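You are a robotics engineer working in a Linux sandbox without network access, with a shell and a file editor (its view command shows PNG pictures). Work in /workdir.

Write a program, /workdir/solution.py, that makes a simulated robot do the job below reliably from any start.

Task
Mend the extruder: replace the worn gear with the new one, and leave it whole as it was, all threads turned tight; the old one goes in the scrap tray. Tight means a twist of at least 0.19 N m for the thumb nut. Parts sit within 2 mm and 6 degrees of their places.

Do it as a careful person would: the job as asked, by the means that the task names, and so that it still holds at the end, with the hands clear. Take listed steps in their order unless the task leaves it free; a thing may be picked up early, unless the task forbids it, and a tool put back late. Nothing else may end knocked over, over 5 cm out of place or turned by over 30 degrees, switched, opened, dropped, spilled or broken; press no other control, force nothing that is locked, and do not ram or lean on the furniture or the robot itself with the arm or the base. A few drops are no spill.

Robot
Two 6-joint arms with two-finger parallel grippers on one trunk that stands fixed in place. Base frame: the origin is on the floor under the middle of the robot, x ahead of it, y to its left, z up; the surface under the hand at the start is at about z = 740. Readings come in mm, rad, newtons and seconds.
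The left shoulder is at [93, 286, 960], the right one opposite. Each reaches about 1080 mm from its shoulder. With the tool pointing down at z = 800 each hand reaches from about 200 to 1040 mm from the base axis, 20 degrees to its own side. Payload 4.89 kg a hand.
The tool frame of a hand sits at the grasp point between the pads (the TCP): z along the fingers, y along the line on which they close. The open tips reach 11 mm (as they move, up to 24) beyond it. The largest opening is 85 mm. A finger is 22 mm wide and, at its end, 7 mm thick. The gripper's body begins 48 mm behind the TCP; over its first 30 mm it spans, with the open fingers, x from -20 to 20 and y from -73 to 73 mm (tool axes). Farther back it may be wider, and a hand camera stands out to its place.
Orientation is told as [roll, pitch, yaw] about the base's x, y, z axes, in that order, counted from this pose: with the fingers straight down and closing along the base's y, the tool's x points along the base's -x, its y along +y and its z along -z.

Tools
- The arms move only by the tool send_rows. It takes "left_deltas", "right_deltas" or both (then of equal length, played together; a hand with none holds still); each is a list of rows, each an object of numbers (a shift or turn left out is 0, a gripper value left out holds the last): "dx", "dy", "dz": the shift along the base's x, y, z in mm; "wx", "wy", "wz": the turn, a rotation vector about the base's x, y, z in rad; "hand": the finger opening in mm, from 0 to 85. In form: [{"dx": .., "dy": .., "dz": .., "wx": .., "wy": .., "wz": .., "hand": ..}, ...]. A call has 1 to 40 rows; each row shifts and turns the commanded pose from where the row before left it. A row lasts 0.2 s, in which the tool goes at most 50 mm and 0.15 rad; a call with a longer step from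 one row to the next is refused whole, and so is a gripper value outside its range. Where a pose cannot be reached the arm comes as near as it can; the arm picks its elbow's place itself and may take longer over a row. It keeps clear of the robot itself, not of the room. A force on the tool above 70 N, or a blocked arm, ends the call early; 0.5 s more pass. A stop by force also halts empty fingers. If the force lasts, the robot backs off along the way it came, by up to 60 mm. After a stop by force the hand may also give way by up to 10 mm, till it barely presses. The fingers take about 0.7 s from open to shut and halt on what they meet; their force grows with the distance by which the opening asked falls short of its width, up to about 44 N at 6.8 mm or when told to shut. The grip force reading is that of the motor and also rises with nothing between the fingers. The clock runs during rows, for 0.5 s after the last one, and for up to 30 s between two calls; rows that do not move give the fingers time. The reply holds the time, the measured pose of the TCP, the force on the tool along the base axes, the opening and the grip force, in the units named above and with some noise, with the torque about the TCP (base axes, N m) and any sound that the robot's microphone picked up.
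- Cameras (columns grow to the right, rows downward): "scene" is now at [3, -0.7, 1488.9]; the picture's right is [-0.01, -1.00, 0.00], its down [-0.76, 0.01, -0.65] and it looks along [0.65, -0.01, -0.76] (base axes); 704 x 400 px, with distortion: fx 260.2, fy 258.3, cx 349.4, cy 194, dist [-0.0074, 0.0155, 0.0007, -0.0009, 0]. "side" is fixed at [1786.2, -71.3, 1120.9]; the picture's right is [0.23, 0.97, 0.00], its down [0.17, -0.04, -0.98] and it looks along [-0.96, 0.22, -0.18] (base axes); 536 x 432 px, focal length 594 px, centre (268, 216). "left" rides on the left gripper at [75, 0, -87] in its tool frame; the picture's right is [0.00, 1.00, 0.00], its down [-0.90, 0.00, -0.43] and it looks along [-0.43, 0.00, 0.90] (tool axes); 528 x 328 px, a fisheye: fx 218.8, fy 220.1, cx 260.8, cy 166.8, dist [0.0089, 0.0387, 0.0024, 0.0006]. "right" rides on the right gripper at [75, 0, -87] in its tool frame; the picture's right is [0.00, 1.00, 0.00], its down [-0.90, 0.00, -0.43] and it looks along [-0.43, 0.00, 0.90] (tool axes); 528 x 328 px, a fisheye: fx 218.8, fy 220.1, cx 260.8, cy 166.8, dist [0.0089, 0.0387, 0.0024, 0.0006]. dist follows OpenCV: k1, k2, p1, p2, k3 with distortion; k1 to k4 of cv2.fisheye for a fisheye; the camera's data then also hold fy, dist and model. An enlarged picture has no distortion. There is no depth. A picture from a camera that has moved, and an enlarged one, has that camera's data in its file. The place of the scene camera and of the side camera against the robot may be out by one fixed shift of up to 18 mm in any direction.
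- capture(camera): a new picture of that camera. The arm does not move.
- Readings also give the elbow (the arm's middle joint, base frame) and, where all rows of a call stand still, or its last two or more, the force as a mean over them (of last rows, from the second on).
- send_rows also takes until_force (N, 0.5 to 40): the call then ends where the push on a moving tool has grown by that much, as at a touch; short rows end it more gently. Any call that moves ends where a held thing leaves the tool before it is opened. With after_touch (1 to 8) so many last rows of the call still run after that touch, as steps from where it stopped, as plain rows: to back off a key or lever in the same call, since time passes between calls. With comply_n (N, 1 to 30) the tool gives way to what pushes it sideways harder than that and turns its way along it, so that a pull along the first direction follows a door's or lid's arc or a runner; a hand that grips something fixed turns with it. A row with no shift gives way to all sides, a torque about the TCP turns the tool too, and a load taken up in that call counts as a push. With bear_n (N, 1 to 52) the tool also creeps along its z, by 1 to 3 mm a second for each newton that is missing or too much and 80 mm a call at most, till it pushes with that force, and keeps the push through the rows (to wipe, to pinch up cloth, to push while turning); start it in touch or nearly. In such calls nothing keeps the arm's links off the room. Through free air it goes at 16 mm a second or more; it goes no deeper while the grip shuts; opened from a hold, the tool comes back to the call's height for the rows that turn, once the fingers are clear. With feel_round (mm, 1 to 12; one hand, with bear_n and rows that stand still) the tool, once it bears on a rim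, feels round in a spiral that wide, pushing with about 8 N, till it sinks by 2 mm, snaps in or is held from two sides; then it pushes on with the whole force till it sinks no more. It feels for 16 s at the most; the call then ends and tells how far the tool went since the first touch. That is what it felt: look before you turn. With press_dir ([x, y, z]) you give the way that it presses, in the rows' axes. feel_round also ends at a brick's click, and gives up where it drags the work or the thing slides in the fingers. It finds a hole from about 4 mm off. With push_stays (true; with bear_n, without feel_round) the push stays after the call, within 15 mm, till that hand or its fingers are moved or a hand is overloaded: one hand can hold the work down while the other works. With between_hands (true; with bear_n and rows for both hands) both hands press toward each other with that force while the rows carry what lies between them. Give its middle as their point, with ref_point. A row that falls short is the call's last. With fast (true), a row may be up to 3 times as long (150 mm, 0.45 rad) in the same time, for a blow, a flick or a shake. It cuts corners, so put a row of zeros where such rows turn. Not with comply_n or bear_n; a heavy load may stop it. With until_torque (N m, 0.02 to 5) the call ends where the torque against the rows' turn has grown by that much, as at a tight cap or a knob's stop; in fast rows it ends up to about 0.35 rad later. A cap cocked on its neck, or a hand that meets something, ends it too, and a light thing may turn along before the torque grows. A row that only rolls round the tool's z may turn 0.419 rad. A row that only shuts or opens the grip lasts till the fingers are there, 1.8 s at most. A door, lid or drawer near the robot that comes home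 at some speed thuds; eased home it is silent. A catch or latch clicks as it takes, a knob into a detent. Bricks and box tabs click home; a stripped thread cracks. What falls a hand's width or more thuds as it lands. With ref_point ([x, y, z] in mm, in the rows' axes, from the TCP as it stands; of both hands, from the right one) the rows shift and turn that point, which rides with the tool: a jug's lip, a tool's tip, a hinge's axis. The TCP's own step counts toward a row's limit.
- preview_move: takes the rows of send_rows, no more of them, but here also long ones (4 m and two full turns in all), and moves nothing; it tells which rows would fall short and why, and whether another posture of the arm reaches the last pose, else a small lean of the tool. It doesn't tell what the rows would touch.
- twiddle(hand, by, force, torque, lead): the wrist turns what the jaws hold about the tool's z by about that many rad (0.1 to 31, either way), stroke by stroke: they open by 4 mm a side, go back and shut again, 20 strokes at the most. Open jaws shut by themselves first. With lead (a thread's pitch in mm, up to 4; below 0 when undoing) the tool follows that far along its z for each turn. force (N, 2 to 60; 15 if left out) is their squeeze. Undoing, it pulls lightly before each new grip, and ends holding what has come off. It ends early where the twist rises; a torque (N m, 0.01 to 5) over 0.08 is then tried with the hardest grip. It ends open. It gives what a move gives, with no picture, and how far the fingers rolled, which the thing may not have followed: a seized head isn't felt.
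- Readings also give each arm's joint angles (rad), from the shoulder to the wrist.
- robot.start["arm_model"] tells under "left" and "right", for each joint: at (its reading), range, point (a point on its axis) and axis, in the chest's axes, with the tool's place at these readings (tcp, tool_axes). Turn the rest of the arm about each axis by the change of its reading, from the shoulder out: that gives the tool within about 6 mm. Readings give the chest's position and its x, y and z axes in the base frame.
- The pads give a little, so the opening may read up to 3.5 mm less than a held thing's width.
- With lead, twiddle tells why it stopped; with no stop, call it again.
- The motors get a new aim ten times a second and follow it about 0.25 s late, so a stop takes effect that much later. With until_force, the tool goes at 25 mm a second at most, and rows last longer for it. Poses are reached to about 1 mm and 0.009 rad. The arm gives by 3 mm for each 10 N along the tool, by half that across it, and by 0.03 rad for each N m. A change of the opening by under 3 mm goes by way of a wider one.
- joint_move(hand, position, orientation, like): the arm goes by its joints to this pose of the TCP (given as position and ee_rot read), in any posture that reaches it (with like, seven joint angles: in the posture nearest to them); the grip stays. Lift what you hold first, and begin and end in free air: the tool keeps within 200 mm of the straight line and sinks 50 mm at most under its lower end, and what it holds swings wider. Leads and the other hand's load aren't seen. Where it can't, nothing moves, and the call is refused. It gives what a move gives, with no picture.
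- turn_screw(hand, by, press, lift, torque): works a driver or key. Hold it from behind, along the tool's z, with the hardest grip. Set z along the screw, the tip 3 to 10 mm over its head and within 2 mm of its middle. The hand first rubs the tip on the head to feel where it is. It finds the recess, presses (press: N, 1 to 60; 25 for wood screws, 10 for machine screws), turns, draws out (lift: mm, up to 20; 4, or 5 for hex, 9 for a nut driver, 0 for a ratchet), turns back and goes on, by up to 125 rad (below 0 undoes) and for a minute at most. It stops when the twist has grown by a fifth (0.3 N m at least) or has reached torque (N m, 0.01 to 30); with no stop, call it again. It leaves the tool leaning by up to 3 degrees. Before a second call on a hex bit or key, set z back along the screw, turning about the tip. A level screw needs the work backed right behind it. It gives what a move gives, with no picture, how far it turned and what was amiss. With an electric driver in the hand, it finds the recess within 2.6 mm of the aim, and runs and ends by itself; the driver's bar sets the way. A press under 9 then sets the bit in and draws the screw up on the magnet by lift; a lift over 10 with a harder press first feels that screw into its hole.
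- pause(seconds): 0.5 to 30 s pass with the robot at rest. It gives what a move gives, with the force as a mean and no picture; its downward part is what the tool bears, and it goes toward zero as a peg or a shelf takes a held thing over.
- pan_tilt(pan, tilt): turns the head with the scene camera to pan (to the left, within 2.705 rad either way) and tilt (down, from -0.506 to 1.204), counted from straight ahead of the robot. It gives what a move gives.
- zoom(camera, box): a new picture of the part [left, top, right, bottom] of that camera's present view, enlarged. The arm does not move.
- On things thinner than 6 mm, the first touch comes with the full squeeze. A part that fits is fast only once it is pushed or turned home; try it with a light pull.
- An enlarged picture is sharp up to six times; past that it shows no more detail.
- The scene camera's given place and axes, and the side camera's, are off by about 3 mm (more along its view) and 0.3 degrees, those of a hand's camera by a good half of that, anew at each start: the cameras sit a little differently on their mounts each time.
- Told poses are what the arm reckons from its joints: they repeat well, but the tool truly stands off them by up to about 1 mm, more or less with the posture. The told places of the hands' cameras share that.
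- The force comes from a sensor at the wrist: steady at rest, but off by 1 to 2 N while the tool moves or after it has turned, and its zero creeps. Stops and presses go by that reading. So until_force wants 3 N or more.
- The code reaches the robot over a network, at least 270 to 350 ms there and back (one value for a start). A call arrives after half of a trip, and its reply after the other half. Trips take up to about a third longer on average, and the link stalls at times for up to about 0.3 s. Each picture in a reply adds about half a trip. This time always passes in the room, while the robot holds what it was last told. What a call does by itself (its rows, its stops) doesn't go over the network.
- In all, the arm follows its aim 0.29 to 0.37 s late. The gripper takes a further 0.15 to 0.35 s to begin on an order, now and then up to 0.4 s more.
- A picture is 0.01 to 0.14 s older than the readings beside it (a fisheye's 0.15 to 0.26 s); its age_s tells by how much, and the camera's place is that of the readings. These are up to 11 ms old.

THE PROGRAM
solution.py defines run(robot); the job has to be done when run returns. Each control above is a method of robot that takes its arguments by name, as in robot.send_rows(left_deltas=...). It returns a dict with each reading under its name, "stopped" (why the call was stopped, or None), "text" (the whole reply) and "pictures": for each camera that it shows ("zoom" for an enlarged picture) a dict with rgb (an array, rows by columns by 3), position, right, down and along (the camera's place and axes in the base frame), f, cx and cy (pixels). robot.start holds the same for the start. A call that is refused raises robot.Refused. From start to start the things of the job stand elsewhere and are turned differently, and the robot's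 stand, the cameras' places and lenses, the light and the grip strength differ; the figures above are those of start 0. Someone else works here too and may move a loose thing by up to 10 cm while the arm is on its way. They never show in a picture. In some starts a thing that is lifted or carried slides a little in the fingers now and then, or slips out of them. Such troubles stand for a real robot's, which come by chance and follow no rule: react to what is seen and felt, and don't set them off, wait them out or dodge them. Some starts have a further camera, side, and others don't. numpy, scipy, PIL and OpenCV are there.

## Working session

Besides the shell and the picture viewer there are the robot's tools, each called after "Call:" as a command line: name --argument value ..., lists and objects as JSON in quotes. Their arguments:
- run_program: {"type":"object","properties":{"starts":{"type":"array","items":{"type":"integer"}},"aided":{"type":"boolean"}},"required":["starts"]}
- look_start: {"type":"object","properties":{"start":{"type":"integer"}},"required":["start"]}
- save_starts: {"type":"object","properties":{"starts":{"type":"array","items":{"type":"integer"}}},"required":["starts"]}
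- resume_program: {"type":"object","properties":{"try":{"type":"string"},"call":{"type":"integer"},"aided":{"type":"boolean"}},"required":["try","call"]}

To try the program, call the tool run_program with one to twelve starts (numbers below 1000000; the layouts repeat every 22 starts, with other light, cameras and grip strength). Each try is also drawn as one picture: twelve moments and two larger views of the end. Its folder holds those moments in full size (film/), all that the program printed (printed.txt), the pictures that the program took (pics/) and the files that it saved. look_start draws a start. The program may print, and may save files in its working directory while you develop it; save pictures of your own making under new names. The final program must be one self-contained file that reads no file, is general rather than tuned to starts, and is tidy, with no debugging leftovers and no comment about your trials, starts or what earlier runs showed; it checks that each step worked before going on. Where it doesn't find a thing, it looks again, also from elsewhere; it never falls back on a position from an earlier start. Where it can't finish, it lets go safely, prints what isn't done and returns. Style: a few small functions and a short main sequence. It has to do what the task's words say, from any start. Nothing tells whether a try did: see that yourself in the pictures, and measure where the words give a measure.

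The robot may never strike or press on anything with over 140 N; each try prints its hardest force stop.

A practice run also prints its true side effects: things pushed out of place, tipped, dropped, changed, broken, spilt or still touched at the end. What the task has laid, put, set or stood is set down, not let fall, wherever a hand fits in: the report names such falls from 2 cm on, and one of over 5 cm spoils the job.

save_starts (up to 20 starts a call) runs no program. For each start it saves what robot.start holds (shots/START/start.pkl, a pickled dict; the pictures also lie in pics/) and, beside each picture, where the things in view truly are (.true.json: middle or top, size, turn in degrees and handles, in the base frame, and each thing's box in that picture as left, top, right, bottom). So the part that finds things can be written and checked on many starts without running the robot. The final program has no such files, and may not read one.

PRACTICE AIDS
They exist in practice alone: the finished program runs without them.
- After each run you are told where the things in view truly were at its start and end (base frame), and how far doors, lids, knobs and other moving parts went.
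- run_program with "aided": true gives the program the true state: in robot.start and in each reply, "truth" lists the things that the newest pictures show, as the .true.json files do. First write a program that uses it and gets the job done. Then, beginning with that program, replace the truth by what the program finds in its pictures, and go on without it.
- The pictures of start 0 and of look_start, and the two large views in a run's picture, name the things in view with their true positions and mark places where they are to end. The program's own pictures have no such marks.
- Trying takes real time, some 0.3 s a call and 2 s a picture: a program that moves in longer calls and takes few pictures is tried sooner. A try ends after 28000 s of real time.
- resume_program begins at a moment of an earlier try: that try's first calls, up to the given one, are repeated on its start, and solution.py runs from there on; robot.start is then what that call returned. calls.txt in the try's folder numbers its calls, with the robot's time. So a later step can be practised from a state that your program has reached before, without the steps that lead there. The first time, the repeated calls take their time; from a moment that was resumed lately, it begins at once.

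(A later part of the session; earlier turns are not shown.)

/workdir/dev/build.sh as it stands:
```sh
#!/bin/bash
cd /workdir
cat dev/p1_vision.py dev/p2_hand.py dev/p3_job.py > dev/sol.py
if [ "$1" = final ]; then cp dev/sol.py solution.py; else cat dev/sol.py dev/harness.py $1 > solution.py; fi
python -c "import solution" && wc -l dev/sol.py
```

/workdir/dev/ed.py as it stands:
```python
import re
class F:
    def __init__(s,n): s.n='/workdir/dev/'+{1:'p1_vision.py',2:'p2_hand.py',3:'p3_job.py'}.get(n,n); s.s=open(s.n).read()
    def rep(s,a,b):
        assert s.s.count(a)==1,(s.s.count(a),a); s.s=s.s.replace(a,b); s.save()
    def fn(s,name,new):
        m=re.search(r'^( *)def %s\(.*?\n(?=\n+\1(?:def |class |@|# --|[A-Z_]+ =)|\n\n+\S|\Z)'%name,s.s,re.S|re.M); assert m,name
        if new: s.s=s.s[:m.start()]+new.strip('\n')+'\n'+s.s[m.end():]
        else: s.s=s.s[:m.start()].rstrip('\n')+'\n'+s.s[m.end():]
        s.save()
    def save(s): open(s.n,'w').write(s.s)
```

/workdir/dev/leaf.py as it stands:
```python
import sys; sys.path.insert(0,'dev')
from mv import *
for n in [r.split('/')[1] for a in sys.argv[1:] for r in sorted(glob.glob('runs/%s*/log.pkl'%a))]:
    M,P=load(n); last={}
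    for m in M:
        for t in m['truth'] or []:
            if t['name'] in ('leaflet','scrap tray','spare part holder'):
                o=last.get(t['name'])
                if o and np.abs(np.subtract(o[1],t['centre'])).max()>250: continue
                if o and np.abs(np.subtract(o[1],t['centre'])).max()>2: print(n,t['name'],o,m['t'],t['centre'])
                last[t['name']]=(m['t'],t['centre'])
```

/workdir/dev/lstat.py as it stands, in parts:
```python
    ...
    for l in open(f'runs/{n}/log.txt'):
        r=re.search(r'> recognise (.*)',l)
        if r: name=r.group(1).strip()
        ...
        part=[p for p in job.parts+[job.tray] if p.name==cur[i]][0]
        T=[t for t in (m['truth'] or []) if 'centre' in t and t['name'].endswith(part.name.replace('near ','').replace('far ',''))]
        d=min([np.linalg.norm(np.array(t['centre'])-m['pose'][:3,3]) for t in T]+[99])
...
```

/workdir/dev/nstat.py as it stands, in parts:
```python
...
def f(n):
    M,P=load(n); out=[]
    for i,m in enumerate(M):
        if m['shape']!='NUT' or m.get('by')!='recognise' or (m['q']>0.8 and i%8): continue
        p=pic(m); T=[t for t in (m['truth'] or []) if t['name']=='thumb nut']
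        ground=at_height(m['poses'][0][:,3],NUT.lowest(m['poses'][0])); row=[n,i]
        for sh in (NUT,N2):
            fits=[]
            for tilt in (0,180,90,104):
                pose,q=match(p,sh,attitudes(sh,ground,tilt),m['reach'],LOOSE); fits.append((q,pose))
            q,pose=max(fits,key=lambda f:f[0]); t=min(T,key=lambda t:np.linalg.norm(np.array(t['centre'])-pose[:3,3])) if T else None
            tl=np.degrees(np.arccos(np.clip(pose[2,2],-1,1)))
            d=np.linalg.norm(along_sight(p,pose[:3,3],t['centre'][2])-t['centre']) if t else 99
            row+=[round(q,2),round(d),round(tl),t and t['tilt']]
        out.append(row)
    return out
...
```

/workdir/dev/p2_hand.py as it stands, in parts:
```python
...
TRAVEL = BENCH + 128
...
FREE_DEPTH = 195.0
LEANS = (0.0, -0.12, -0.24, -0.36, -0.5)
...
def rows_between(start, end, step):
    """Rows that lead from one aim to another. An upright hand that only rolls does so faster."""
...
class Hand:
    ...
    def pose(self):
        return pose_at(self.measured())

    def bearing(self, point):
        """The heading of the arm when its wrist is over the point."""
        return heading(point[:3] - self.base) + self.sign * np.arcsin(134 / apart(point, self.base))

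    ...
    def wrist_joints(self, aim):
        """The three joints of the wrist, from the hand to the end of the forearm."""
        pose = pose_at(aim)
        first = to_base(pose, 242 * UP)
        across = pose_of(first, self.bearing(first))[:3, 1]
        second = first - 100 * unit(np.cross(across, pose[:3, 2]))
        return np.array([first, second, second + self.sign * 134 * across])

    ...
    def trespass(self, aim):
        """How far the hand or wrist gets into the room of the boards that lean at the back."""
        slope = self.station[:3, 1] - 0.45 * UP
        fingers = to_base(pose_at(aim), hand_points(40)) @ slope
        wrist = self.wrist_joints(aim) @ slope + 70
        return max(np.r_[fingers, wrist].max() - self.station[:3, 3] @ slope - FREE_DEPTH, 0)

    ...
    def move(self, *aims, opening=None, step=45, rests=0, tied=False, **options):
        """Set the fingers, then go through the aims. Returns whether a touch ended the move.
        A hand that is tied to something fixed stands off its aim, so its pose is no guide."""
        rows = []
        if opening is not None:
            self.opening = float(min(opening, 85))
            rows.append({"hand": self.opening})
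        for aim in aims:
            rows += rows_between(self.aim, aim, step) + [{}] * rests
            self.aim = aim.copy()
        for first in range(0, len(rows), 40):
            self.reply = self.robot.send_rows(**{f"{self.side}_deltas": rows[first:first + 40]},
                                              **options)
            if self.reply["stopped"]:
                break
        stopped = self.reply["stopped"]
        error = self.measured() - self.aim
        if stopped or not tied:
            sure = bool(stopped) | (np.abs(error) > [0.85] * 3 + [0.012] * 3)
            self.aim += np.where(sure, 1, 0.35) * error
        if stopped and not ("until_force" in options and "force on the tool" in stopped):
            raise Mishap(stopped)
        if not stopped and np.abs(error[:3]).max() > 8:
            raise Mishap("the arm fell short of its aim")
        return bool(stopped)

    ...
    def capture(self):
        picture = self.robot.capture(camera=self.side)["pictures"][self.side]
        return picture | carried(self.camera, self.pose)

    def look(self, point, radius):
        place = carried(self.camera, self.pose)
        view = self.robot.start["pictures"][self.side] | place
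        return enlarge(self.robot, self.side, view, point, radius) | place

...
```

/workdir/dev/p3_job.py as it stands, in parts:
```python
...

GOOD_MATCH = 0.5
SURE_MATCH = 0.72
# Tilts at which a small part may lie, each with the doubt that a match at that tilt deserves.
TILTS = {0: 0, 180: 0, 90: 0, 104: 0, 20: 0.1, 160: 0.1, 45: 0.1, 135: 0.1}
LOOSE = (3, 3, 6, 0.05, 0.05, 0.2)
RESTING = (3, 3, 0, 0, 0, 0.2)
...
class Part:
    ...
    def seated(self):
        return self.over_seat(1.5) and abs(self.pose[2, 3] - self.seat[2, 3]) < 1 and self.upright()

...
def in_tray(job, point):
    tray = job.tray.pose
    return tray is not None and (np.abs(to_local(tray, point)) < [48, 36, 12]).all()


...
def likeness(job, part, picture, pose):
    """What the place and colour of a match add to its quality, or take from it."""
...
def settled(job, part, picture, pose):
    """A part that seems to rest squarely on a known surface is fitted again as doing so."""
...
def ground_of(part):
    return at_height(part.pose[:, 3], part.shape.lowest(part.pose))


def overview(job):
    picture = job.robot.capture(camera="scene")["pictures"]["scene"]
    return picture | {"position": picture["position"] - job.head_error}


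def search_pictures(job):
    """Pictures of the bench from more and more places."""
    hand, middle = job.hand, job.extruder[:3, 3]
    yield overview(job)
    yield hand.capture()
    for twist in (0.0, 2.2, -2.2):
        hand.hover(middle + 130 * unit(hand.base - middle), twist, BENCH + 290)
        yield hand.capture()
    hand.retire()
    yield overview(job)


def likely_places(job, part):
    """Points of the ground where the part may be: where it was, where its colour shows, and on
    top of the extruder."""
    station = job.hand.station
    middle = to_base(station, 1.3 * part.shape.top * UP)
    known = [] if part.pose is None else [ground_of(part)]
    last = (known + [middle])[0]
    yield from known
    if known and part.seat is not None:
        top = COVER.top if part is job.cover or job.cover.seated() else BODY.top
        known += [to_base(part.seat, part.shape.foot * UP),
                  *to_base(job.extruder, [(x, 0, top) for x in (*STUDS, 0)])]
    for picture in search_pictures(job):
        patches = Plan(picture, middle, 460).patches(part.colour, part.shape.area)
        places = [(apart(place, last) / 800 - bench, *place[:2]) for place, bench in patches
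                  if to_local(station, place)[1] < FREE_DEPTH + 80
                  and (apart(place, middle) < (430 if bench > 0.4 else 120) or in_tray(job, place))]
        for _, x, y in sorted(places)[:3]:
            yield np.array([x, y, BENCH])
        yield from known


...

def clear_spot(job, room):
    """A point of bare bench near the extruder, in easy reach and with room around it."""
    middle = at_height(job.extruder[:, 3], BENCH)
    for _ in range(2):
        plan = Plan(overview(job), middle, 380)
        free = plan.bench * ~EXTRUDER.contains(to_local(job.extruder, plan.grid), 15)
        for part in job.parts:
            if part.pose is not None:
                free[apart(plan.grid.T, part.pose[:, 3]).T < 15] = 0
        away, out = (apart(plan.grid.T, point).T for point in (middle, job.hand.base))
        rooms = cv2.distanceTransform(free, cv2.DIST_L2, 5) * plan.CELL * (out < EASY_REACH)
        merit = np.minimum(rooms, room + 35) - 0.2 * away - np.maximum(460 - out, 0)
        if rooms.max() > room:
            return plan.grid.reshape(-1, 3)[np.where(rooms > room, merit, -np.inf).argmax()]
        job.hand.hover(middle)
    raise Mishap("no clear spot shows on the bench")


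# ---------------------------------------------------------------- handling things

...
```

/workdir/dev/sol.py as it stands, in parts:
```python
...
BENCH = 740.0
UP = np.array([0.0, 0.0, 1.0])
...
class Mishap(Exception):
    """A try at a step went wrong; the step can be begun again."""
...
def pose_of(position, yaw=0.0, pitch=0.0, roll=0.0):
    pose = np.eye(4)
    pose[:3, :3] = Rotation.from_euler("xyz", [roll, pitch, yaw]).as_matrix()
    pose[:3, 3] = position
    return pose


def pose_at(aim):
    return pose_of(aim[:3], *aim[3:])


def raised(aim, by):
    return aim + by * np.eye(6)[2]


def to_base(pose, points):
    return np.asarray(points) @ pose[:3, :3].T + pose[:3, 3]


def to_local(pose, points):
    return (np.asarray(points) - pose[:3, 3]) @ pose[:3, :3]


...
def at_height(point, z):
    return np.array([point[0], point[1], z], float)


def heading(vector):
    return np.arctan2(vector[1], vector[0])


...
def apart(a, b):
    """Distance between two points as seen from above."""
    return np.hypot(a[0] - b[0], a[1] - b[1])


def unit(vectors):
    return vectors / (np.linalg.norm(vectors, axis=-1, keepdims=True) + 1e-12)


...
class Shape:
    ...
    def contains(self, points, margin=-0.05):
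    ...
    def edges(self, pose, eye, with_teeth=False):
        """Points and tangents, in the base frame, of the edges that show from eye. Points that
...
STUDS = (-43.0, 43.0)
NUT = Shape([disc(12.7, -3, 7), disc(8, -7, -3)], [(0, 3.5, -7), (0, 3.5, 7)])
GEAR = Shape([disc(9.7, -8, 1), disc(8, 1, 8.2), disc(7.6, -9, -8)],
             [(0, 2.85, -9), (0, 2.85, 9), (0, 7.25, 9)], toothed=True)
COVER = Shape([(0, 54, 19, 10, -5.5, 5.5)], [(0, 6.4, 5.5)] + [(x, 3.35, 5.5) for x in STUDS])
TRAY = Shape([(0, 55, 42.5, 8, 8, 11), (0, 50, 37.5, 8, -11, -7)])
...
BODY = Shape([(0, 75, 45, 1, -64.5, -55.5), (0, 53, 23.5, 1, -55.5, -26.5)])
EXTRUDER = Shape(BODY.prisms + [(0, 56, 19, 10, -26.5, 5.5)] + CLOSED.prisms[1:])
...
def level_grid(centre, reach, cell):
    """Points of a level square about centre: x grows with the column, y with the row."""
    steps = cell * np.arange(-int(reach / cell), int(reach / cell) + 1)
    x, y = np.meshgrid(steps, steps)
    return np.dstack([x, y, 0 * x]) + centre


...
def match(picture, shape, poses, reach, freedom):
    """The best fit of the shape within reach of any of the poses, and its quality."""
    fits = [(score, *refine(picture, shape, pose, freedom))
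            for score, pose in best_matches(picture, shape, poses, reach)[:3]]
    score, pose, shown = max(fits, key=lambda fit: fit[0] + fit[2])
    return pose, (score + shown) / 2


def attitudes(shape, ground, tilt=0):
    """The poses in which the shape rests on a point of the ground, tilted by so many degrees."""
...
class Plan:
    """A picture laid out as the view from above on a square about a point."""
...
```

```bash
cd /workdir/dev; python - <<'E'
from ed import F
f=F(1)
f.rep('''such as the mouths of bores. Teeth, if it has
    any, run along the wall of the first prism."""

    def __init__(self, prisms, circles=(), toothed=False):
        self.prisms = prisms
''','''such as the mouths of bores. Ribs along the wall
    of the first prism show once the solid is tilted by more than ribs_from."""

    def __init__(self, prisms, circles=(), ribs_from=np.inf):
        self.prisms, self.ribs_from = prisms, ribs_from
''')
f.rep('''        heights = np.linspace(*prisms[0][4:], 6)[1:-1] if toothed else []
        self.teeth = np.reshape([self.walls[0][0] + z * UP for z in heights], (-1, 3))
''','''        heights = np.linspace(*prisms[0][4:], 6)[1:-1]
        self.ribs = np.vstack([self.walls[0][0] + z * UP for z in heights])
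''')
f.rep("def edges(self, pose, eye, with_teeth=False):","def edges(self, pose, eye, with_ribs=False):")
f.rep('''        if with_teeth:
            points.append(self.teeth)
            tangents.append(0 * self.teeth + UP)
''','''        if with_ribs and np.arctan2(np.hypot(*pose[:2, 2]), abs(pose[2, 2])) >= self.ribs_from:
            points.append(self.ribs)
            tangents.append(0 * self.ribs + UP)
''')
f.rep("with_teeth=True","with_ribs=True")
f.rep("[(0, 3.5, -7), (0, 3.5, 7)])","[(0, 3.5, -7), (0, 3.5, 7)], ribs_from=1.0)")
f.rep("toothed=True","ribs_from=0.0")

f=F(2)
f.rep('''EASY_REACH = 800.0
''','''SURVEY = BENCH + 270
''')
f.fn('reaches','''
    def too_far(self, aim):
        return np.linalg.norm(self.wrist_joints(aim)[2] - self.base) > 815.5

    def reaches(self, aim):
        """Whether the arm is long enough, its wrist in range and its forearm well off the bench."""
        first, second, third = self.wrist_joints(aim)
        twist = heading((first - second) @ pose_at(aim)[:3, :3])
        return not self.too_far(aim) and abs(twist) < 2.95 and third[2] > BENCH + 140
''')
f.fn('overhead','''
    def drawn_in(self, aim):
        """The aim, as much nearer to the shoulder as the arm needs."""
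        aim = aim.copy()
        while self.too_far(aim):
            aim[:2] += 3 * unit(self.base[:2] - aim[:2])
        return aim

    def overhead(self, aim, height=TRAVEL):
        return self.drawn_in(raised(aim, max(height - aim[2], 0)))
''')
f.rep("def move(self, *aims, opening=None, step=45, rests=0, tied=False, **options):","def move(self, *aims, opening=None, step=45, tied=False, **options):")
f.rep("rows_between(self.aim, aim, step) + [{}] * rests","rows_between(self.aim, aim, step)")
f.fn('travel','''
    def travel(self, aim):
        """Go to the aim, over the top of everything on the bench, resting at each corner."""
        stops = [self.aim]
        if apart(aim, self.aim) > 8 or np.abs(aim - self.aim)[3:].max() > 0.1:
            ends = [self.aim, not_leaning_back(self.aim), not_leaning_back(aim), aim]
            lifted = raised(self.aim, np.clip(TRAVEL - self.aim[2], 0, 25))
            for stop in [lifted, *map(self.overhead, ends)]:
                if differ(stop, stops[-1]) and differ(stop, aim):
                    stops.append(stop)
        way = []
        for start, end in zip(stops, [*stops[1:], aim]):
            beyond = filter(self.too_far, np.linspace(start, end, 12)[1:-1])
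            way += [*map(self.drawn_in, beyond), end, end, end]
        self.move(*way)
''')
f.fn('hover','''
    def hover(self, point, twist=0.0, height=TRAVEL):
        """Go over the point, or as near as there is room, leaning no more than needed."""
        aims = [np.r_[point[:2], height, self.bearing(point) + twist, lean, 0] for lean in LEANS]
        aim = self.drawn_in(next(filter(self.reaches, aims), aims[-1 if twist == 0 else 0]))
        aim[:2] -= self.trespass(aim) * self.station[:2, 1]
        self.travel(self.drawn_in(aim))
''')
f.fn('retire','''
    def retire(self):
        """Go straight up, and then out to the arm's own side."""
        rest = np.r_[at_height(self.base + [420, 0, 0], BENCH + 380), 0, 0, 0]
        self.move(self.overhead(self.aim), self.overhead(self.aim, rest[2]))
        self.travel(rest)
''')
f.rep('''def hand_points(opening):''','''def differ(aim, other):
    return (np.abs(aim - other) > [2] * 3 + [0.05] * 3).any()


def not_leaning_back(aim):
    return np.r_[aim[:4], min(aim[4], 0.1), 0]


def hand_points(opening):''')
E
grep -n "rests" p*.py
```

```text
p1_vision.py:292:    """The poses in which the shape rests on a point of the ground, tilted by so many degrees."""
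p3_job.py:440:    """Lower the held part from above the aim until it rests, and let go."""
p3_job.py:537:    hand.move(aim, opening=nut.width + 9, rests=3)
p3_job.py:546:    hand.move(hand.aim, opening=nut.width + 9, rests=3)
```

```bash
cd /workdir/dev; python - <<'E'
from ed import F
f=F(2)
f.rep("def move(self, *aims, opening=None, step=45, tied=False, **options):","def move(self, *aims, opening=None, step=45, rests=0, tied=False, **options):")
f.rep('''            self.aim = aim.copy()
        for first''','''            self.aim = aim.copy()
        rows += [{}] * rests
        for first''')
f=F(3)
f.fn('clear_spot','''
def clear_spot(job, room):
    """A point of bare bench near the extruder, in easy reach and with room around it."""
    hand, middle = job.hand, job.hand.station[:3, 3]
    for _ in range(2):
        plan = Plan(overview(job), middle, 380)
        free = (plan.bench * (to_local(hand.station, plan.grid)[..., 1] < FREE_DEPTH)
                * ~EXTRUDER.contains(to_local(job.extruder, plan.grid), 15))
        for part in job.parts:
            if part.pose is not None:
                free[apart(plan.grid.T, part.pose[:, 3]).T < 15] = 0
        away, out = (apart(plan.grid.T, point).T for point in (middle, hand.base))
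        rooms = cv2.distanceTransform(free, cv2.DIST_L2, 5) * plan.CELL * (out < 885)
        merit = np.minimum(rooms, room + 35) - 0.2 * away - np.maximum(np.abs(out - 650) - 190, 0)
        if rooms.max() > room:
            return plan.grid.reshape(-1, 3)[np.where(rooms > room, merit, -np.inf).argmax()]
        hand.hover(middle)
    raise Mishap("no clear spot shows on the bench")
''')
f.rep('''# Tilts at which a small part may lie, each with the doubt that a match at that tilt deserves.
TILTS = {0: 0, 180: 0, 90: 0, 104: 0, 20: 0.1, 160: 0.1, 45: 0.1, 135: 0.1}
''','''# Tilts (degrees) at which a thing may lie, each with the doubt that a match at it deserves.
PROPPED = {20: 0.1, 160: 0.1, 45: 0.1, 135: 0.1}
TILTS = {NUT: {0: 0, 180: 0, 90: 0} | PROPPED, GEAR: {0: 0, 180: 0, 90: 0, 104: 0} | PROPPED,
         COVER: {0: 0, 12: 0.05, 28: 0.1}, TRAY: {0: 0}}
''')
f.fn('recognise','''
def best_fit(job, part, picture, ground, reach):
    """The quality and pose of what looks most like the part within reach of a point."""
    fits = []
    for tilt, doubt in TILTS[part.shape].items():
        poses = attitudes(part.shape, ground, tilt)
        pose, quality = match(picture, part.shape, poses, reach, LOOSE)
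        fits.append((quality - doubt + likeness(job, part, picture, pose), pose))
        if fits[-1][0] > SURE_MATCH:
            break
    return max(fits, key=lambda fit: fit[0])


def recognise(job, part, ground, reach):
    """Look for the part within reach of a point of the ground. Notes its pose if it is there."""
    picture = job.hand.look(ground - part.shape.foot * UP, part.shape.radius + reach)
    quality, pose = best_fit(job, part, picture, ground, reach)
    if quality < GOOD_MATCH:
        return False
    pose = settled(job, part, picture, pose)
    if not part.shape.round and part.pose is not None and pose[:3, 0] @ part.pose[:3, 0] < 0:
        pose = pose @ pose_of([0, 0, 0], np.pi)
    part.pose = pose
    return True
''')
E
cd ..; grep -h "TRUE thumb nut" runs/01[7-9]*/log.txt runs/020*/log.txt | grep -o "tilt [0-9]*$" | sort | uniq -c; grep -h "TRUE extruder cover" runs/01[4-9]*/log.txt runs/020*/log.txt | grep -o "tilt [0-9]*$" | sort | uniq -c;  grep -h "TRUE .* gear" runs/01[4-9]*/log.txt runs/020*/log.txt | grep -o "tilt [0-9]*$" | sort | uniq -c
```

```text
   1243 tilt 0
     52 tilt 1
     10 tilt 17
      1 tilt 18
     25 tilt 180
      7 tilt 2
     24 tilt 90
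    832 tilt 0
      2 tilt 1
   1099 tilt 0
     15 tilt 1
      4 tilt 100
     63 tilt 104
      5 tilt 180
     59 tilt 90
```

```bash
cd /workdir/dev; python - <<'E'
from ed import F
f=F(3)
f.fn('search_pictures','''
def by_colour(job, part, picture, near):
    """The likeliest points of the bench at which the part's colour shows in the picture."""
    station = job.hand.station
    middle = to_base(station, 1.3 * part.shape.top * UP)
    patches = Plan(picture, middle, 460).patches(part.colour, part.shape.area)
    places = [(apart(place, near) / 800 - bench, *place[:2]) for place, bench in patches
              if to_local(station, place)[1] < FREE_DEPTH + 80
              and (apart(place, middle) < (430 if bench > 0.4 else 120) or in_tray(job, place))]
    return [np.array([x, y, BENCH]) for _, x, y in sorted(places)[:3]]


def by_outline(job, part, near, twist):
    """Look over the bench square by square, and yield the points where the part seems to be."""
    hand = job.hand
    squares = level_grid(at_height(near, BENCH), 500, 100).reshape(-1, 3)
    for square in sorted(squares, key=lambda square: apart(square, near)):
        if (np.abs(to_local(hand.station, square) - [0, 35, 0]) < [400, 235, 1]).all():
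            hand.hover(square, twist, SURVEY)
            picture = hand.look(square, part.shape.radius + 60)
            quality, pose = best_fit(job, part, picture, square, 55)
            if quality > FAINT_MATCH:
                yield at_height(pose[:, 3], BENCH)


def on_extruder(job, part):
    """The points of the extruder's top on which a part that was handled may have landed."""
    if part.seat is None or part.pose is None:
        return []
    top = COVER.top if part is job.cover or job.cover.seated() else BODY.top
    return [to_base(part.seat, part.shape.foot * UP),
            *to_base(job.extruder, [(x, 0, top) for x in (*STUDS, 0)])]
''')
f.fn('likely_places','''
def likely_places(job, part):
    """Points of the ground where the part may be, from where it was to anywhere on the bench."""
    known = [] if part.pose is None else [ground_of(part)]
    near = (known + [job.hand.station[:3, 3]])[0]
    yield from known
    yield from by_colour(job, part, overview(job), near)
    for twist in (0.0, 2.6):
        job.hand.hover(near, twist, SURVEY)
        yield from by_colour(job, part, job.hand.capture(), near)
        yield from known + on_extruder(job, part)
        yield from by_outline(job, part, near, twist)
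''')
f.rep("GOOD_MATCH = 0.5\nSURE_MATCH = 0.72\n","FAINT_MATCH, GOOD_MATCH, SURE_MATCH = 0.4, 0.5, 0.72\n")
E
cd ..; dev/build.sh; for r in runs/019* runs/020*; do awk '/> locate scrap tray/&&!a{a=1;n=0} a==1&&/  P[0-9]/{n++} a==1&&/POSE scrap/{a=2; printf "tray %d ",n} /> locate new gear/&&!b{b=1;m=0} b==1&&/  P[0-9]/{m++} b==1&&/POSE new/{b=2; printf "gear %d; ",m}' $r/log.txt; done
```

```text
1264 dev/sol.py
tray 1 gear 3; tray 1 gear 1; tray 1 gear 1; tray 1 gear 1; tray 1 gear 1; tray 1 gear 1; tray 1 gear 1; tray 1 gear 4; tray 1 gear 1; tray 1 gear 3; tray 1 gear 1; tray 1 gear 1; tray 2 tray 1 gear 1; tray 1 gear 1; tray 1 gear 1; tray 1 gear 1; tray 1 gear 1; tray 1 gear 3; tray 1 gear 1; tray 1 gear 1; tray 2 gear 2; 
```

```bash
cd /workdir/dev; python - <<'E'
from ed import F
f=F(3)
f.fn('likely_places','''
def likely_places(job, part):
    """Points of the ground where the part may be, from where it was to anywhere on the bench."""
    known = [] if part.pose is None else [ground_of(part)]
    near = (known + [job.hand.station[:3, 3]])[0]
    yield from known
    yield from by_colour(job, part, overview(job), near)
    for twist in FACING_OUT_AND_IN:
        job.hand.hover(near, twist, SURVEY)
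        yield from by_colour(job, part, job.hand.capture(), near)
        yield from known + on_extruder(job, part)
    for twist in FACING_OUT_AND_IN:
        yield from by_outline(job, part, near, twist)
    yield from known + on_extruder(job, part)
''')
f.rep('''LOOSE = (3''','''FACING_OUT_AND_IN = (0.0, 2.6)
LOOSE = (3''')
f.rep('''            if visits or apart(hand.aim, ground) > 25 or abs(hand.aim[4]) > 0.55:
''','''            if (visits or apart(hand.aim, ground) > 25 or hand.aim[2] > TRAVEL + 50
                    or abs(hand.aim[4]) > 0.55):
''')
E
cat > x_nocolour.py <<'E'

def by_colour(job, part, picture, near): return []
E
cd ..; dev/build.sh "dev/x_drop.py dev/x_nocolour.py"
```

```text
1268 dev/sol.py
```

Call:
run_program --starts '[179,177,197,176,182,186,190,192]' --aided true

```text
start 179: the program ran to its end; ended at 738 s after 331 calls; force stops 0; side effects: none; picture: runs/021_start179/film.png
truly, at the start (base frame, mm): new gear middle [649.0, -59.0, 758.0], turned -12.0 degrees; extruder cover middle [704.0, -53.0, 804.0], turned -135.0 degrees; thumb nut middle [734.0, -22.0, 817.0], turned -135.0 degrees; thumb nut middle [673.0, -83.0, 817.0], turned -135.0 degrees; worn gear middle [704.0, -53.0, 787.0], turned -135.0 degrees; scrap top [839.0, 45.0, 744.0], turned 151.0 degrees; spare part holder middle [697.0, -300.0, 750.0], turned -135.0 degrees; leaflet middle [915.0, -282.0, 873.0], turned -133.0 degrees
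truly, at the end (base frame, mm): new gear middle [704.0, -53.0, 787.0], turned -32.0 degrees; extruder cover middle [704.0, -53.0, 804.0], turned -135.0 degrees; thumb nut middle [734.0, -22.0, 817.0], turned 15.0 degrees; thumb nut middle [673.0, -83.0, 817.0], turned 13.0 degrees; worn gear middle [837.0, 49.0, 753.0], turned -117.0 degrees; scrap top [839.0, 45.0, 744.0], turned 151.0 degrees; spare part holder middle [697.0, -300.0, 750.0], turned -135.0 degrees
730 The extruder is mended.

start 177: the program ran to its end; ended at 1060 s after 507 calls; force stops 0; side effects: none; picture: runs/021_start177/film.png
truly, at the start (base frame, mm): new gear middle [704.0, -11.0, 749.0], turned 80.0 degrees; extruder cover middle [831.0, 39.0, 804.0], turned 135.0 degrees; thumb nut middle [861.0, 8.0, 817.0], turned 135.0 degrees; thumb nut middle [800.0, 69.0, 817.0], turned 135.0 degrees; worn gear middle [831.0, 39.0, 787.0], turned 135.0 degrees; scrap top [869.0, -144.0, 744.0], turned 125.0 degrees; leaflet middle [614.0, -217.0, 873.0], turned 135.0 degrees; spare part holder middle [583.0, 46.0, 750.0], turned 135.0 degrees; scrap tray middle [869.0, -144.0, 751.0], turned 125.0 degrees
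truly, at the end (base frame, mm): new gear middle [831.0, 39.0, 787.0], turned -53.0 degrees; extruder cover middle [673.0, 225.0, 745.0], turned 169.0 degrees; thumb nut middle [676.0, 75.0, 747.0], turned -63.0 degrees; thumb nut middle [726.0, 142.0, 747.0], turned -54.0 degrees; worn gear middle [878.0, -143.0, 753.0], turned 52.0 degrees; scrap top [869.0, -144.0, 744.0], turned 125.0 degrees; leaflet middle [614.0, -217.0, 873.0], turned 135.0 degrees; green cloth middle [487.0, -770.0, 903.0], its own corners [[723.0, -787.0, 905.0], [482.0, -544.0, 903.0], [262.0, -751.0, 905.0], [503.0, -994.0, 903.0]], 100% lying open
324 worn gear: stopped in row 8 (left hand): the held thing left the tool;
569 cover: it is no longer where it was
599 cover: it is no longer where it was
632 cover: it is no longer where it was
665 cover: it is no longer where it was
707 cover: the fingers did not close on it
733 cover: it is no longer where it was
768 cover: it is no longer where it was
802 cover: it is no longer where it was
835 cover: it is no longer where it was
878 cover: the fingers did not close on it
913 cover: it is no longer where it was
945 cover: it is no longer where it was
978 cover: it is no longer where it was
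1013 cover: it is no longer where it was
1048 cover: it is no longer where it was
1054 Stopped, because a step went wrong too often.
1054 Not done: put on the cover
1054 Not done: put on the far thumb nut
1054 Not done: put on the near thumb nut
1054 Not done: check on the worn gear

start 197: the program ran to its end; ended at 693 s after 277 calls; force stops 0; side effects: none; picture: runs/021_start197/film.png
truly, at the start (base frame, mm): new gear middle [858.0, 275.0, 749.0], turned 52.0 degrees; extruder cover middle [902.0, 180.0, 804.0], turned 135.0 degrees; thumb nut middle [932.0, 150.0, 817.0], turned 135.0 degrees; thumb nut middle [871.0, 211.0, 817.0], turned 135.0 degrees; scrap top [851.0, 70.0, 744.0], turned 46.0 degrees; leaflet middle [722.0, -111.0, 873.0], turned 133.0 degrees; spare part holder middle [654.0, 187.0, 750.0], turned 135.0 degrees; scrap tray middle [851.0, 70.0, 751.0], turned 46.0 degrees
truly, at the end (base frame, mm): new gear middle [902.0, 180.0, 787.0], turned 125.0 degrees; extruder cover middle [902.0, 181.0, 804.0], turned 135.0 degrees; thumb nut middle [932.0, 150.0, 817.0], turned -48.0 degrees; thumb nut middle [871.0, 211.0, 817.0], turned -39.0 degrees; worn gear middle [852.0, 72.0, 753.0], turned 75.0 degrees; scrap top [851.0, 70.0, 744.0], turned 46.0 degrees; green cloth middle [558.0, -629.0, 903.0], its own corners [[794.0, -645.0, 905.0], [553.0, -403.0, 903.0], [333.0, -610.0, 905.0], [574.0, -853.0, 903.0]], 100% lying open
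685 The extruder is mended.

start 176: the program ran to its end; ended at 809 s after 324 calls; force stops 0; side effects: none; picture: runs/021_start176/film.png
truly, at the start (base frame, mm): new gear middle [501.0, 188.0, 749.0], turned -66.0 degrees; extruder cover middle [795.0, 145.0, 804.0], turned 135.0 degrees; thumb nut middle [826.0, 115.0, 817.0], turned 135.0 degrees; thumb nut middle [765.0, 175.0, 817.0], turned 135.0 degrees; worn gear middle [795.0, 145.0, 787.0], turned 135.0 degrees; scrap top [715.0, 43.0, 744.0], turned 33.0 degrees; leaflet middle [537.0, -56.0, 873.0], turned 137.0 degrees; scrap tray middle [715.0, 43.0, 751.0], turned 33.0 degrees; spare part holder middle [548.0, 152.0, 750.0], turned 135.0 degrees
truly, at the end (base frame, mm): new gear middle [796.0, 145.0, 787.0], turned 120.0 degrees; extruder cover middle [796.0, 145.0, 804.0], turned 135.0 degrees; thumb nut middle [826.0, 115.0, 817.0], turned -109.0 degrees; thumb nut middle [765.0, 175.0, 817.0], turned -15.0 degrees; worn gear middle [715.0, 47.0, 753.0], turned 70.0 degrees; scrap top [715.0, 43.0, 744.0], turned 33.0 degrees; green cloth middle [452.0, -664.0, 903.0], its own corners [[688.0, -681.0, 905.0], [446.0, -438.0, 903.0], [227.0, -645.0, 905.0], [468.0, -888.0, 903.0]], 100% lying open
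802 The extruder is mended.

start 182: the program ran to its end; ended at 936 s after 388 calls; force stops 0; side effects: none; picture: runs/021_start182/film.png
truly, at the start (base frame, mm): new gear middle [457.0, 41.0, 749.0], turned 122.0 degrees; extruder cover middle [760.0, 39.0, 804.0], turned 135.0 degrees; thumb nut middle [791.0, 8.0, 817.0], turned 135.0 degrees; thumb nut middle [730.0, 69.0, 817.0], turned 135.0 degrees; worn gear middle [760.0, 39.0, 787.0], turned 135.0 degrees; scrap top [706.0, -88.0, 744.0], turned 124.0 degrees; leaflet middle [524.0, -197.0, 873.0], turned 135.0 degrees; spare part holder middle [513.0, 46.0, 750.0], turned 135.0 degrees; scrap tray middle [706.0, -88.0, 751.0], turned 124.0 degrees
truly, at the end (base frame, mm): new gear middle [760.0, 39.0, 787.0], turned -50.0 degrees; extruder cover middle [761.0, 39.0, 804.0], turned 135.0 degrees; thumb nut middle [791.0, 8.0, 817.0], turned -107.0 degrees; thumb nut middle [730.0, 69.0, 817.0], turned 43.0 degrees; worn gear middle [705.0, -86.0, 753.0], turned 61.0 degrees; scrap top [706.0, -88.0, 744.0], turned 124.0 degrees; leaflet middle [524.0, -197.0, 873.0], turned 135.0 degrees; green cloth middle [416.0, -770.0, 903.0], its own corners [[652.0, -787.0, 905.0], [411.0, -544.0, 903.0], [191.0, -751.0, 905.0], [433.0, -994.0, 903.0]], 100% lying open
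928 The extruder is mended.

start 186: the program ran to its end; ended at 978 s after 352 calls; force stops 0; side effects: none; picture: runs/021_start186/film.png
truly, at the start (base frame, mm): new gear middle [706.0, -32.0, 749.0], turned -77.0 degrees; extruder cover middle [831.0, -32.0, 804.0], turned 135.0 degrees; thumb nut middle [861.0, -62.0, 817.0], turned 135.0 degrees; thumb nut middle [800.0, -1.0, 817.0], turned 135.0 degrees; worn gear middle [831.0, -32.0, 787.0], turned 135.0 degrees; scrap top [805.0, -195.0, 744.0], turned 136.0 degrees; leaflet middle [600.0, -264.0, 873.0], turned 134.0 degrees; scrap tray middle [805.0, -195.0, 751.0], turned 136.0 degrees; spare part holder middle [583.0, -25.0, 750.0], turned 135.0 degrees; contour slice middle [946.0, -401.0, 745.0], turned 135.0 degrees
truly, at the end (base frame, mm): new gear middle [831.0, -32.0, 787.0], turned -75.0 degrees; extruder cover middle [831.0, -31.0, 804.0], turned 135.0 degrees; thumb nut middle [861.0, -62.0, 817.0], turned -80.0 degrees; thumb nut middle [800.0, -1.0, 817.0], turned -66.0 degrees; worn gear middle [805.0, -194.0, 753.0], turned 69.0 degrees; scrap top [805.0, -195.0, 744.0], turned 136.0 degrees; leaflet middle [600.0, -264.0, 873.0], turned 134.0 degrees
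969 The extruder is mended.

start 190: the program ran to its end; ended at 1033 s after 422 calls; force stops 0; side effects: none; picture: runs/021_start190/film.png
truly, at the start (base frame, mm): new gear middle [619.0, 129.0, 749.0], turned -11.0 degrees; extruder cover middle [760.0, 39.0, 804.0], turned 135.0 degrees; thumb nut middle [791.0, 8.0, 817.0], turned 135.0 degrees; thumb nut middle [730.0, 69.0, 817.0], turned 135.0 degrees; worn gear middle [760.0, 39.0, 787.0], turned 135.0 degrees; scrap top [860.0, -143.0, 744.0], turned 110.0 degrees; leaflet middle [487.0, -153.0, 873.0], turned 136.0 degrees; contour slice middle [875.0, -331.0, 745.0], turned 135.0 degrees
truly, at the end (base frame, mm): new gear middle [760.0, 39.0, 787.0], turned 83.0 degrees; extruder cover middle [761.0, 39.0, 804.0], turned 135.0 degrees; thumb nut middle [791.0, 8.0, 817.0], turned 31.0 degrees; thumb nut middle [730.0, 69.0, 817.0], turned -79.0 degrees; worn gear middle [859.0, -144.0, 753.0], turned 53.0 degrees; scrap top [860.0, -143.0, 744.0], turned 110.0 degrees; leaflet middle [487.0, -153.0, 873.0], turned 136.0 degrees; green cloth middle [416.0, -770.0, 903.0], its own corners [[652.0, -787.0, 905.0], [411.0, -544.0, 903.0], [191.0, -751.0, 905.0], [433.0, -994.0, 903.0]], 100% lying open
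214 far thumb nut: stopped in row 17 (left hand): the held thing left the 
1024 The extruder is mended.

start 192: the program ran to its end; ended at 902 s after 383 calls; force stops 0; side effects: none; picture: runs/021_start192/film.png
truly, at the start (base frame, mm): new gear middle [638.0, 178.0, 749.0], turned 133.0 degrees; extruder cover middle [795.0, 74.0, 804.0], turned 135.0 degrees; thumb nut middle [826.0, 44.0, 817.0], turned 135.0 degrees; thumb nut middle [765.0, 105.0, 817.0], turned 135.0 degrees; worn gear middle [795.0, 74.0, 787.0], turned 135.0 degrees; scrap top [814.0, -106.0, 744.0], turned 146.0 degrees; leaflet middle [555.0, -144.0, 873.0], turned 133.0 degrees; spare part holder middle [548.0, 81.0, 750.0], turned 135.0 degrees; scrap tray middle [814.0, -106.0, 751.0], turned 146.0 degrees
truly, at the end (base frame, mm): new gear middle [796.0, 74.0, 787.0], turned -175.0 degrees; extruder cover middle [796.0, 74.0, 804.0], turned 134.0 degrees; thumb nut middle [826.0, 44.0, 817.0], turned -76.0 degrees; thumb nut middle [765.0, 105.0, 817.0], turned 18.0 degrees; worn gear middle [813.0, -105.0, 753.0], turned 64.0 degrees; scrap top [814.0, -106.0, 744.0], turned 146.0 degrees; green cloth middle [452.0, -735.0, 903.0], its own corners [[688.0, -752.0, 905.0], [446.0, -509.0, 903.0], [227.0, -716.0, 905.0], [468.0, -959.0, 903.0]], 100% lying open; leaflet middle [555.0, -144.0, 873.0], turned 133.0 degrees
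670 near thumb nut: it is no longer where it was
894 The extruder is mended.
```

```bash
cd /workdir; python dev/leaf.py 021; grep -c leant runs/021*/log.txt | tr '\n' ' '; python dev/lg.py 021_start177 "see_to cover put_on" 635 'M[0-9]|PRINT|POSE|STOP|INJ' | cut -c1-150 | head -40; sed -i "s/and t\['name'\].endswith/and t['name'].endswith/; s/> recognise (\.\*)/> (?:recognise|locate) (.*)/" dev/lstat.py; python dev/lstat.py 021
```

```text
runs/021_start176/log.txt:0 runs/021_start177/log.txt:0 runs/021_start179/log.txt:0 runs/021_start182/log.txt:0 runs/021_start186/log.txt:0 runs/021_start190/log.txt:0 runs/021_start192/log.txt:0 runs/021_start197/log.txt:0  537.9 M55 COVER q 1.10 [620.62 156.44 744.86] tilt 0.7/78 yaw 170.2 
 537.9 POSE cover [620.42 156.54 745.5] yaw -9.7  TRUE cover [620.0 157.0 745.0] yaw 170.0 tilt 0
 542.8 M56 COVER q 1.10 [620.72 156.98 744.97] tilt 0.8/60 yaw -9.8 
 542.8 POSE cover [620.51 157.05 745.5] yaw -9.8  TRUE cover [620.0 157.0 745.0] yaw 170.0 tilt 0
 549.8 INJECT cover 6
 555.4 PRINT cover: injected drop
 564.3 M57 COVER q 1.07 [620.56 156.57 744.68] tilt 0.6/92 yaw -10.3 
 564.3 POSE cover [620.3 156.67 745.5] yaw -10.3  TRUE cover [620.0 157.0 745.0] yaw 170.0 tilt 0
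 568.9 M58 COVER q 0.20 [627.03 165.22 755.43] tilt 12.4/127 yaw 124.0 
 568.9 PRINT cover: it is no longer where it was
 575.4 M59 COVER q 0.25 [635.76 166.59 753.34] tilt 7.6/147 yaw 134.2 
 584.0 M60 COVER q 0.29 [638.39 153.69 763.29] tilt 13.7/119 yaw 132.6 
 589.2 M61 COVER q 0.50 [821.4 41.97 813.22] tilt 11.1/168 yaw 142.8 
 592.4 M62 COVER q 0.53 [815.51 46.36 814.32] tilt 3.5/146 yaw -41.5 
 592.4 POSE cover [814.64 46.83 815.5] yaw -41.4  TRUE new gear [831.0 39.0 787.0] yaw -53.0 tilt 0
 598.6 M63 COVER q 0.44 [815.44 51.08 816.26] tilt 2.7/-121 yaw -40.2 
 598.6 PRINT cover: it is no longer where it was
 605.0 M64 COVER q 0.47 [818.89 48.34 813.13] tilt 6.3/140 yaw -44.2 
 613.5 M65 COVER q 0.46 [821.01 23.18 826.61] tilt 13.8/105 yaw 121.5 
 620.9 M66 COVER q 0.41 [834.41 50.61 814.88] tilt 12.3/-55 yaw -53.1 
 626.1 M67 COVER q 0.55 [815.49 46.26 814.06] tilt 0.9/154 yaw -40.8 
 626.1 POSE cover [814.63 46.77 815.5] yaw -40.8  TRUE new gear [831.0 39.0 787.0] yaw -53.0 tilt 0
 632.4 M68 COVER q 0.46 [816.04 50.26 812.44] tilt 4.0/131 yaw -44.9 
 632.4 PRINT cover: it is no longer where it was
cover 52 70 true pct [0.8  0.8  0.83 1.02]
  T 21_197:M12 q0.79 t2; 21_182:M14 q0.8 t1; 21_186:M42 q0.8 t1; 21_192:M15 q0.8 t1; 21_176:M15 q0.81 t1; 21_186:M13 q0.81 t1; 21_186:M14 q0.81 t1; 21_192:M44 q0.81 t0;
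  F 21_177:M67 q0.55 t1 d99; 21_177:M121 q0.54 t2 d99; 21_177:M62 q0.53 t4 d99; 21_177:M77 q0.53 t3 d99; 21_177:M96 q0.53 t1 d99; 21_177:M86 q0.52 t2 d99; 21_177:M101 q0.52 t1 d99; 21_177:M111 q0.52 t1 d99;
new gear 50 79 true pct [0.52 0.63 0.7  0.74]
  T 21_192:M34 q0.45 t13; 21_179:M39 q0.6 t2; 21_179:M45 q0.61 t1; 21_186:M32 q0.65 t1; 21_177:M52 q0.66 t1; 21_182:M49 q0.66 t1; 21_182:M51 q0.66 t1; 21_197:M29 q0.66 t0;
  F 21_190:M57 q0.62 t2 d9.3; 21_190:M70 q0.6 t85 d10.1; 21_177:M51 q0.54 t176 d9.3; 21_182:M37 q0.42 t100 d59.3; 21_176:M41 q0.41 t100 d82.1; 21_182:M36 q0.41 t100 d80.0; 21_176:M42 q0.38 t102 d65.5; 21_182:M44 q0.25 t108 d99;
scrap tray 49 45 true pct [0.65 0.66 0.76 0.81]
  T 21_182:M23 q0.64 t2; 21_182:M22 q0.66 t3; 21_197:M22 q0.66 t1; 21_176:M28 q0.67 t2; 21_179:M35 q0.67 t2; 21_179:M36 q0.67 t2; 21_176:M27 q0.71 t3; 21_177:M41 q0.72 t2;
  F 21_186:M18 q0.58 t2 d11.4; 21_190:M42 q0.58 t4 d99; 21_177:M25 q0.52 t2 d99; 21_192:M19 q0.5 t4 d29.0; 21_177:M26 q0.48 t3 d99; 21_190:M39 q0.38 t7 d99; 21_190:M43 q0.38 t0 d99; 21_176:M19 q0.35 t1 d33.0;
thumb nut 137 32 true pct [0.58 0.61 0.77 0.86]
  T 21_182:M80 q0.58 t179; 21_190:M23 q0.58 t179; 21_192:M63 q0.58 t179; 21_182:M83 q0.59 t4; 21_190:M83 q0.59 t88; 21_190:M81 q0.6 t179; 21_192:M64 q0.6 t179; 21_190:M24 q0.61 t179;
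  F 21_192:M76 q0.8 t2 d55.8; 21_192:M78 q0.72 t180 d55.8; 21_192:M77 q0.58 t179 d56.2; 21_182:M77 q0.43 t174 d74.9; 21_190:M19 q0.31 t176 d99; 21_192:M60 q0.3 t5 d88.6; 21_190:M13 q0.29 t89 d99; 21_190:M20 q0.29 t85 d99;
worn gear 51 0 true pct [0.68 0.68 0.73 0.77]
  T 21_177:M16 q0.68 t1; 21_177:M30 q0.68 t1; 21_177:M34 q0.68 t1; 21_177:M38 q0.68 t0; 21_177:M36 q0.69 t1; 21_186:M21 q0.72 t1; 21_190:M28 q0.72 t0; 21_197:M15 q0.72 t1;
  F
```

```bash
cd /workdir; python dev/mv.py 021_start177 62 67 25 021_start190 42 021_start182 37 23 021_start176 41 021_start192 76; python dev/lg.py 021_start190 0 2000 'M4[0-6] |POSE scrap' | cut -c1-140 | head -14;  python dev/lg.py 021_start192 0 2000 'M7[4-9] |POSE near' | cut -c1-140 | tail -22
```

```text
 372.1 M40 TRAY q 0.31 [991.12 90.17 755.29] tilt 1.7/-34 yaw -45.2 
 376.1 M41 TRAY q 0.32 [800.75 285.95 745.82] tilt 2.8/96 yaw 134.4 
 380.7 M42 TRAY q 0.58 [612.02 -197.39 751.02] tilt 4.5/-52 yaw -43.1 
 384.0 M43 TRAY q 0.38 [600.61 -201.42 749.8] tilt 0.3/115 yaw -125.4 
 388.0 M44 TRAY q 0.73 [859.66 -142.71 749.2] tilt 4.0/-118 yaw -69.7 
 391.4 M45 TRAY q 0.88 [859.23 -142.99 749.61] tilt 1.1/-113 yaw 109.9 
 391.4 POSE scrap tray [858.8 -142.98 751.] yaw 109.8 seat None TRUE scrap tray [860.0 -143.0 751.0] yaw 110.0 tilt 0
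 394.9 M46 GEAR q 0.69 [759.95 38.93 787.89] tilt 0.4/-43 yaw 0.6 
 410.2 POSE scrap tray [858.88 -143.19 751.] yaw 109.8 seat None TRUE scrap tray [860.0 -143.0 751.0] yaw 110.0 tilt 0
 413.8 POSE scrap tray [857.31 -143.17 751.] yaw 109.5 seat None TRUE scrap tray [860.0 -143.0 751.0] yaw 110.0 tilt 0
 424.7 POSE scrap tray [858.6 -143.15 751.] yaw 109.7 seat None TRUE scrap tray [860.0 -143.0 751.0] yaw 110.0 tilt 0
 1024.5 POSE scrap tray [858.55 -143. 751.] yaw 109.9 seat None TRUE scrap tray [860.0 -143.0 751.0] yaw 110.0 tilt 0
 29.6 POSE near nut [765.79 104.63 817.] yaw -15.3 seat [0.1 0.27 0.] TRUE nut [765.0 105.0 817.0] yaw 135.0 tilt 0
 33.9 POSE near nut [765.71 104.64 817.] yaw -15.8 seat [0.03 0.28 0.] TRUE nut [765.0 105.0 817.0] yaw 135.0 tilt 0
 124.4 POSE near nut [713.28 -9.91 747.] yaw -1.7  TRUE nut [712.0 -10.0 747.0] yaw -64.0 tilt 0
 577.5 POSE near nut [713.69 -9.66 747.] yaw 4.2  TRUE nut [712.0 -10.0 747.0] yaw -64.0 tilt 0
 582.9 POSE near nut [713.07 -9.87 747.] yaw -16.8  TRUE nut [712.0 -10.0 747.0] yaw -64.0 tilt 0
 662.8 POSE near nut [751.04 2.29 747.] tilt 180.0/177 yaw -2.6  TRUE nut [750.0 2.0 747.0] yaw -70.0 tilt 180
 726.8 M74 NUT q 1.00 [826.65 43.57 816.76] tilt 0.8/85 yaw -6.7 
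 729.9 M75 NUT q 0.83 [826.85 43.95 816.5] tilt 0.8/87 yaw 3.5 
 735.1 M76 NUT q 0.86 [713.89 44.05 740.54] tilt 2.5/-138 yaw 0.1 
 737.8 M77 NUT q 0.64 [712.6 43.93 747.55] tilt 178.8/168 yaw 178.4 
 737.8 POSE near nut [712.9 43.84 747.] tilt 180.0/168 yaw -12.5  TRUE nut [750.0 2.0 747.0] yaw -70.0 tilt 180
 746.1 M78 NUT q 0.78 [712.76 43.56 747.04] tilt 179.6/14 yaw -175.4 
 746.1 POSE near nut [712.75 43.58 747.] tilt 180.0/18 yaw -162.4  TRUE nut [750.0 2.0 747.0] yaw -70.0 tilt 180
 772.4 M79 NUT q 0.82 [636.83 126.65 746.42] tilt 0.3/-7 yaw 0.8 
 772.4 POSE near nut [636.66 126.63 747.] yaw 5.1  TRUE nut [635.0 127.0 747.0] yaw 40.0 tilt 0
 777.8 POSE near nut [636.01 126.92 747.] yaw -15.3  TRUE nut [635.0 127.0 747.0] yaw 40.0 tilt 0
 891.3 POSE near nut [765.46 104.71 817.] yaw -15.1 seat [-0.25 0.07 0.] TRUE nut [765.0 105.0 817.0] yaw 18.0 tilt 0
```

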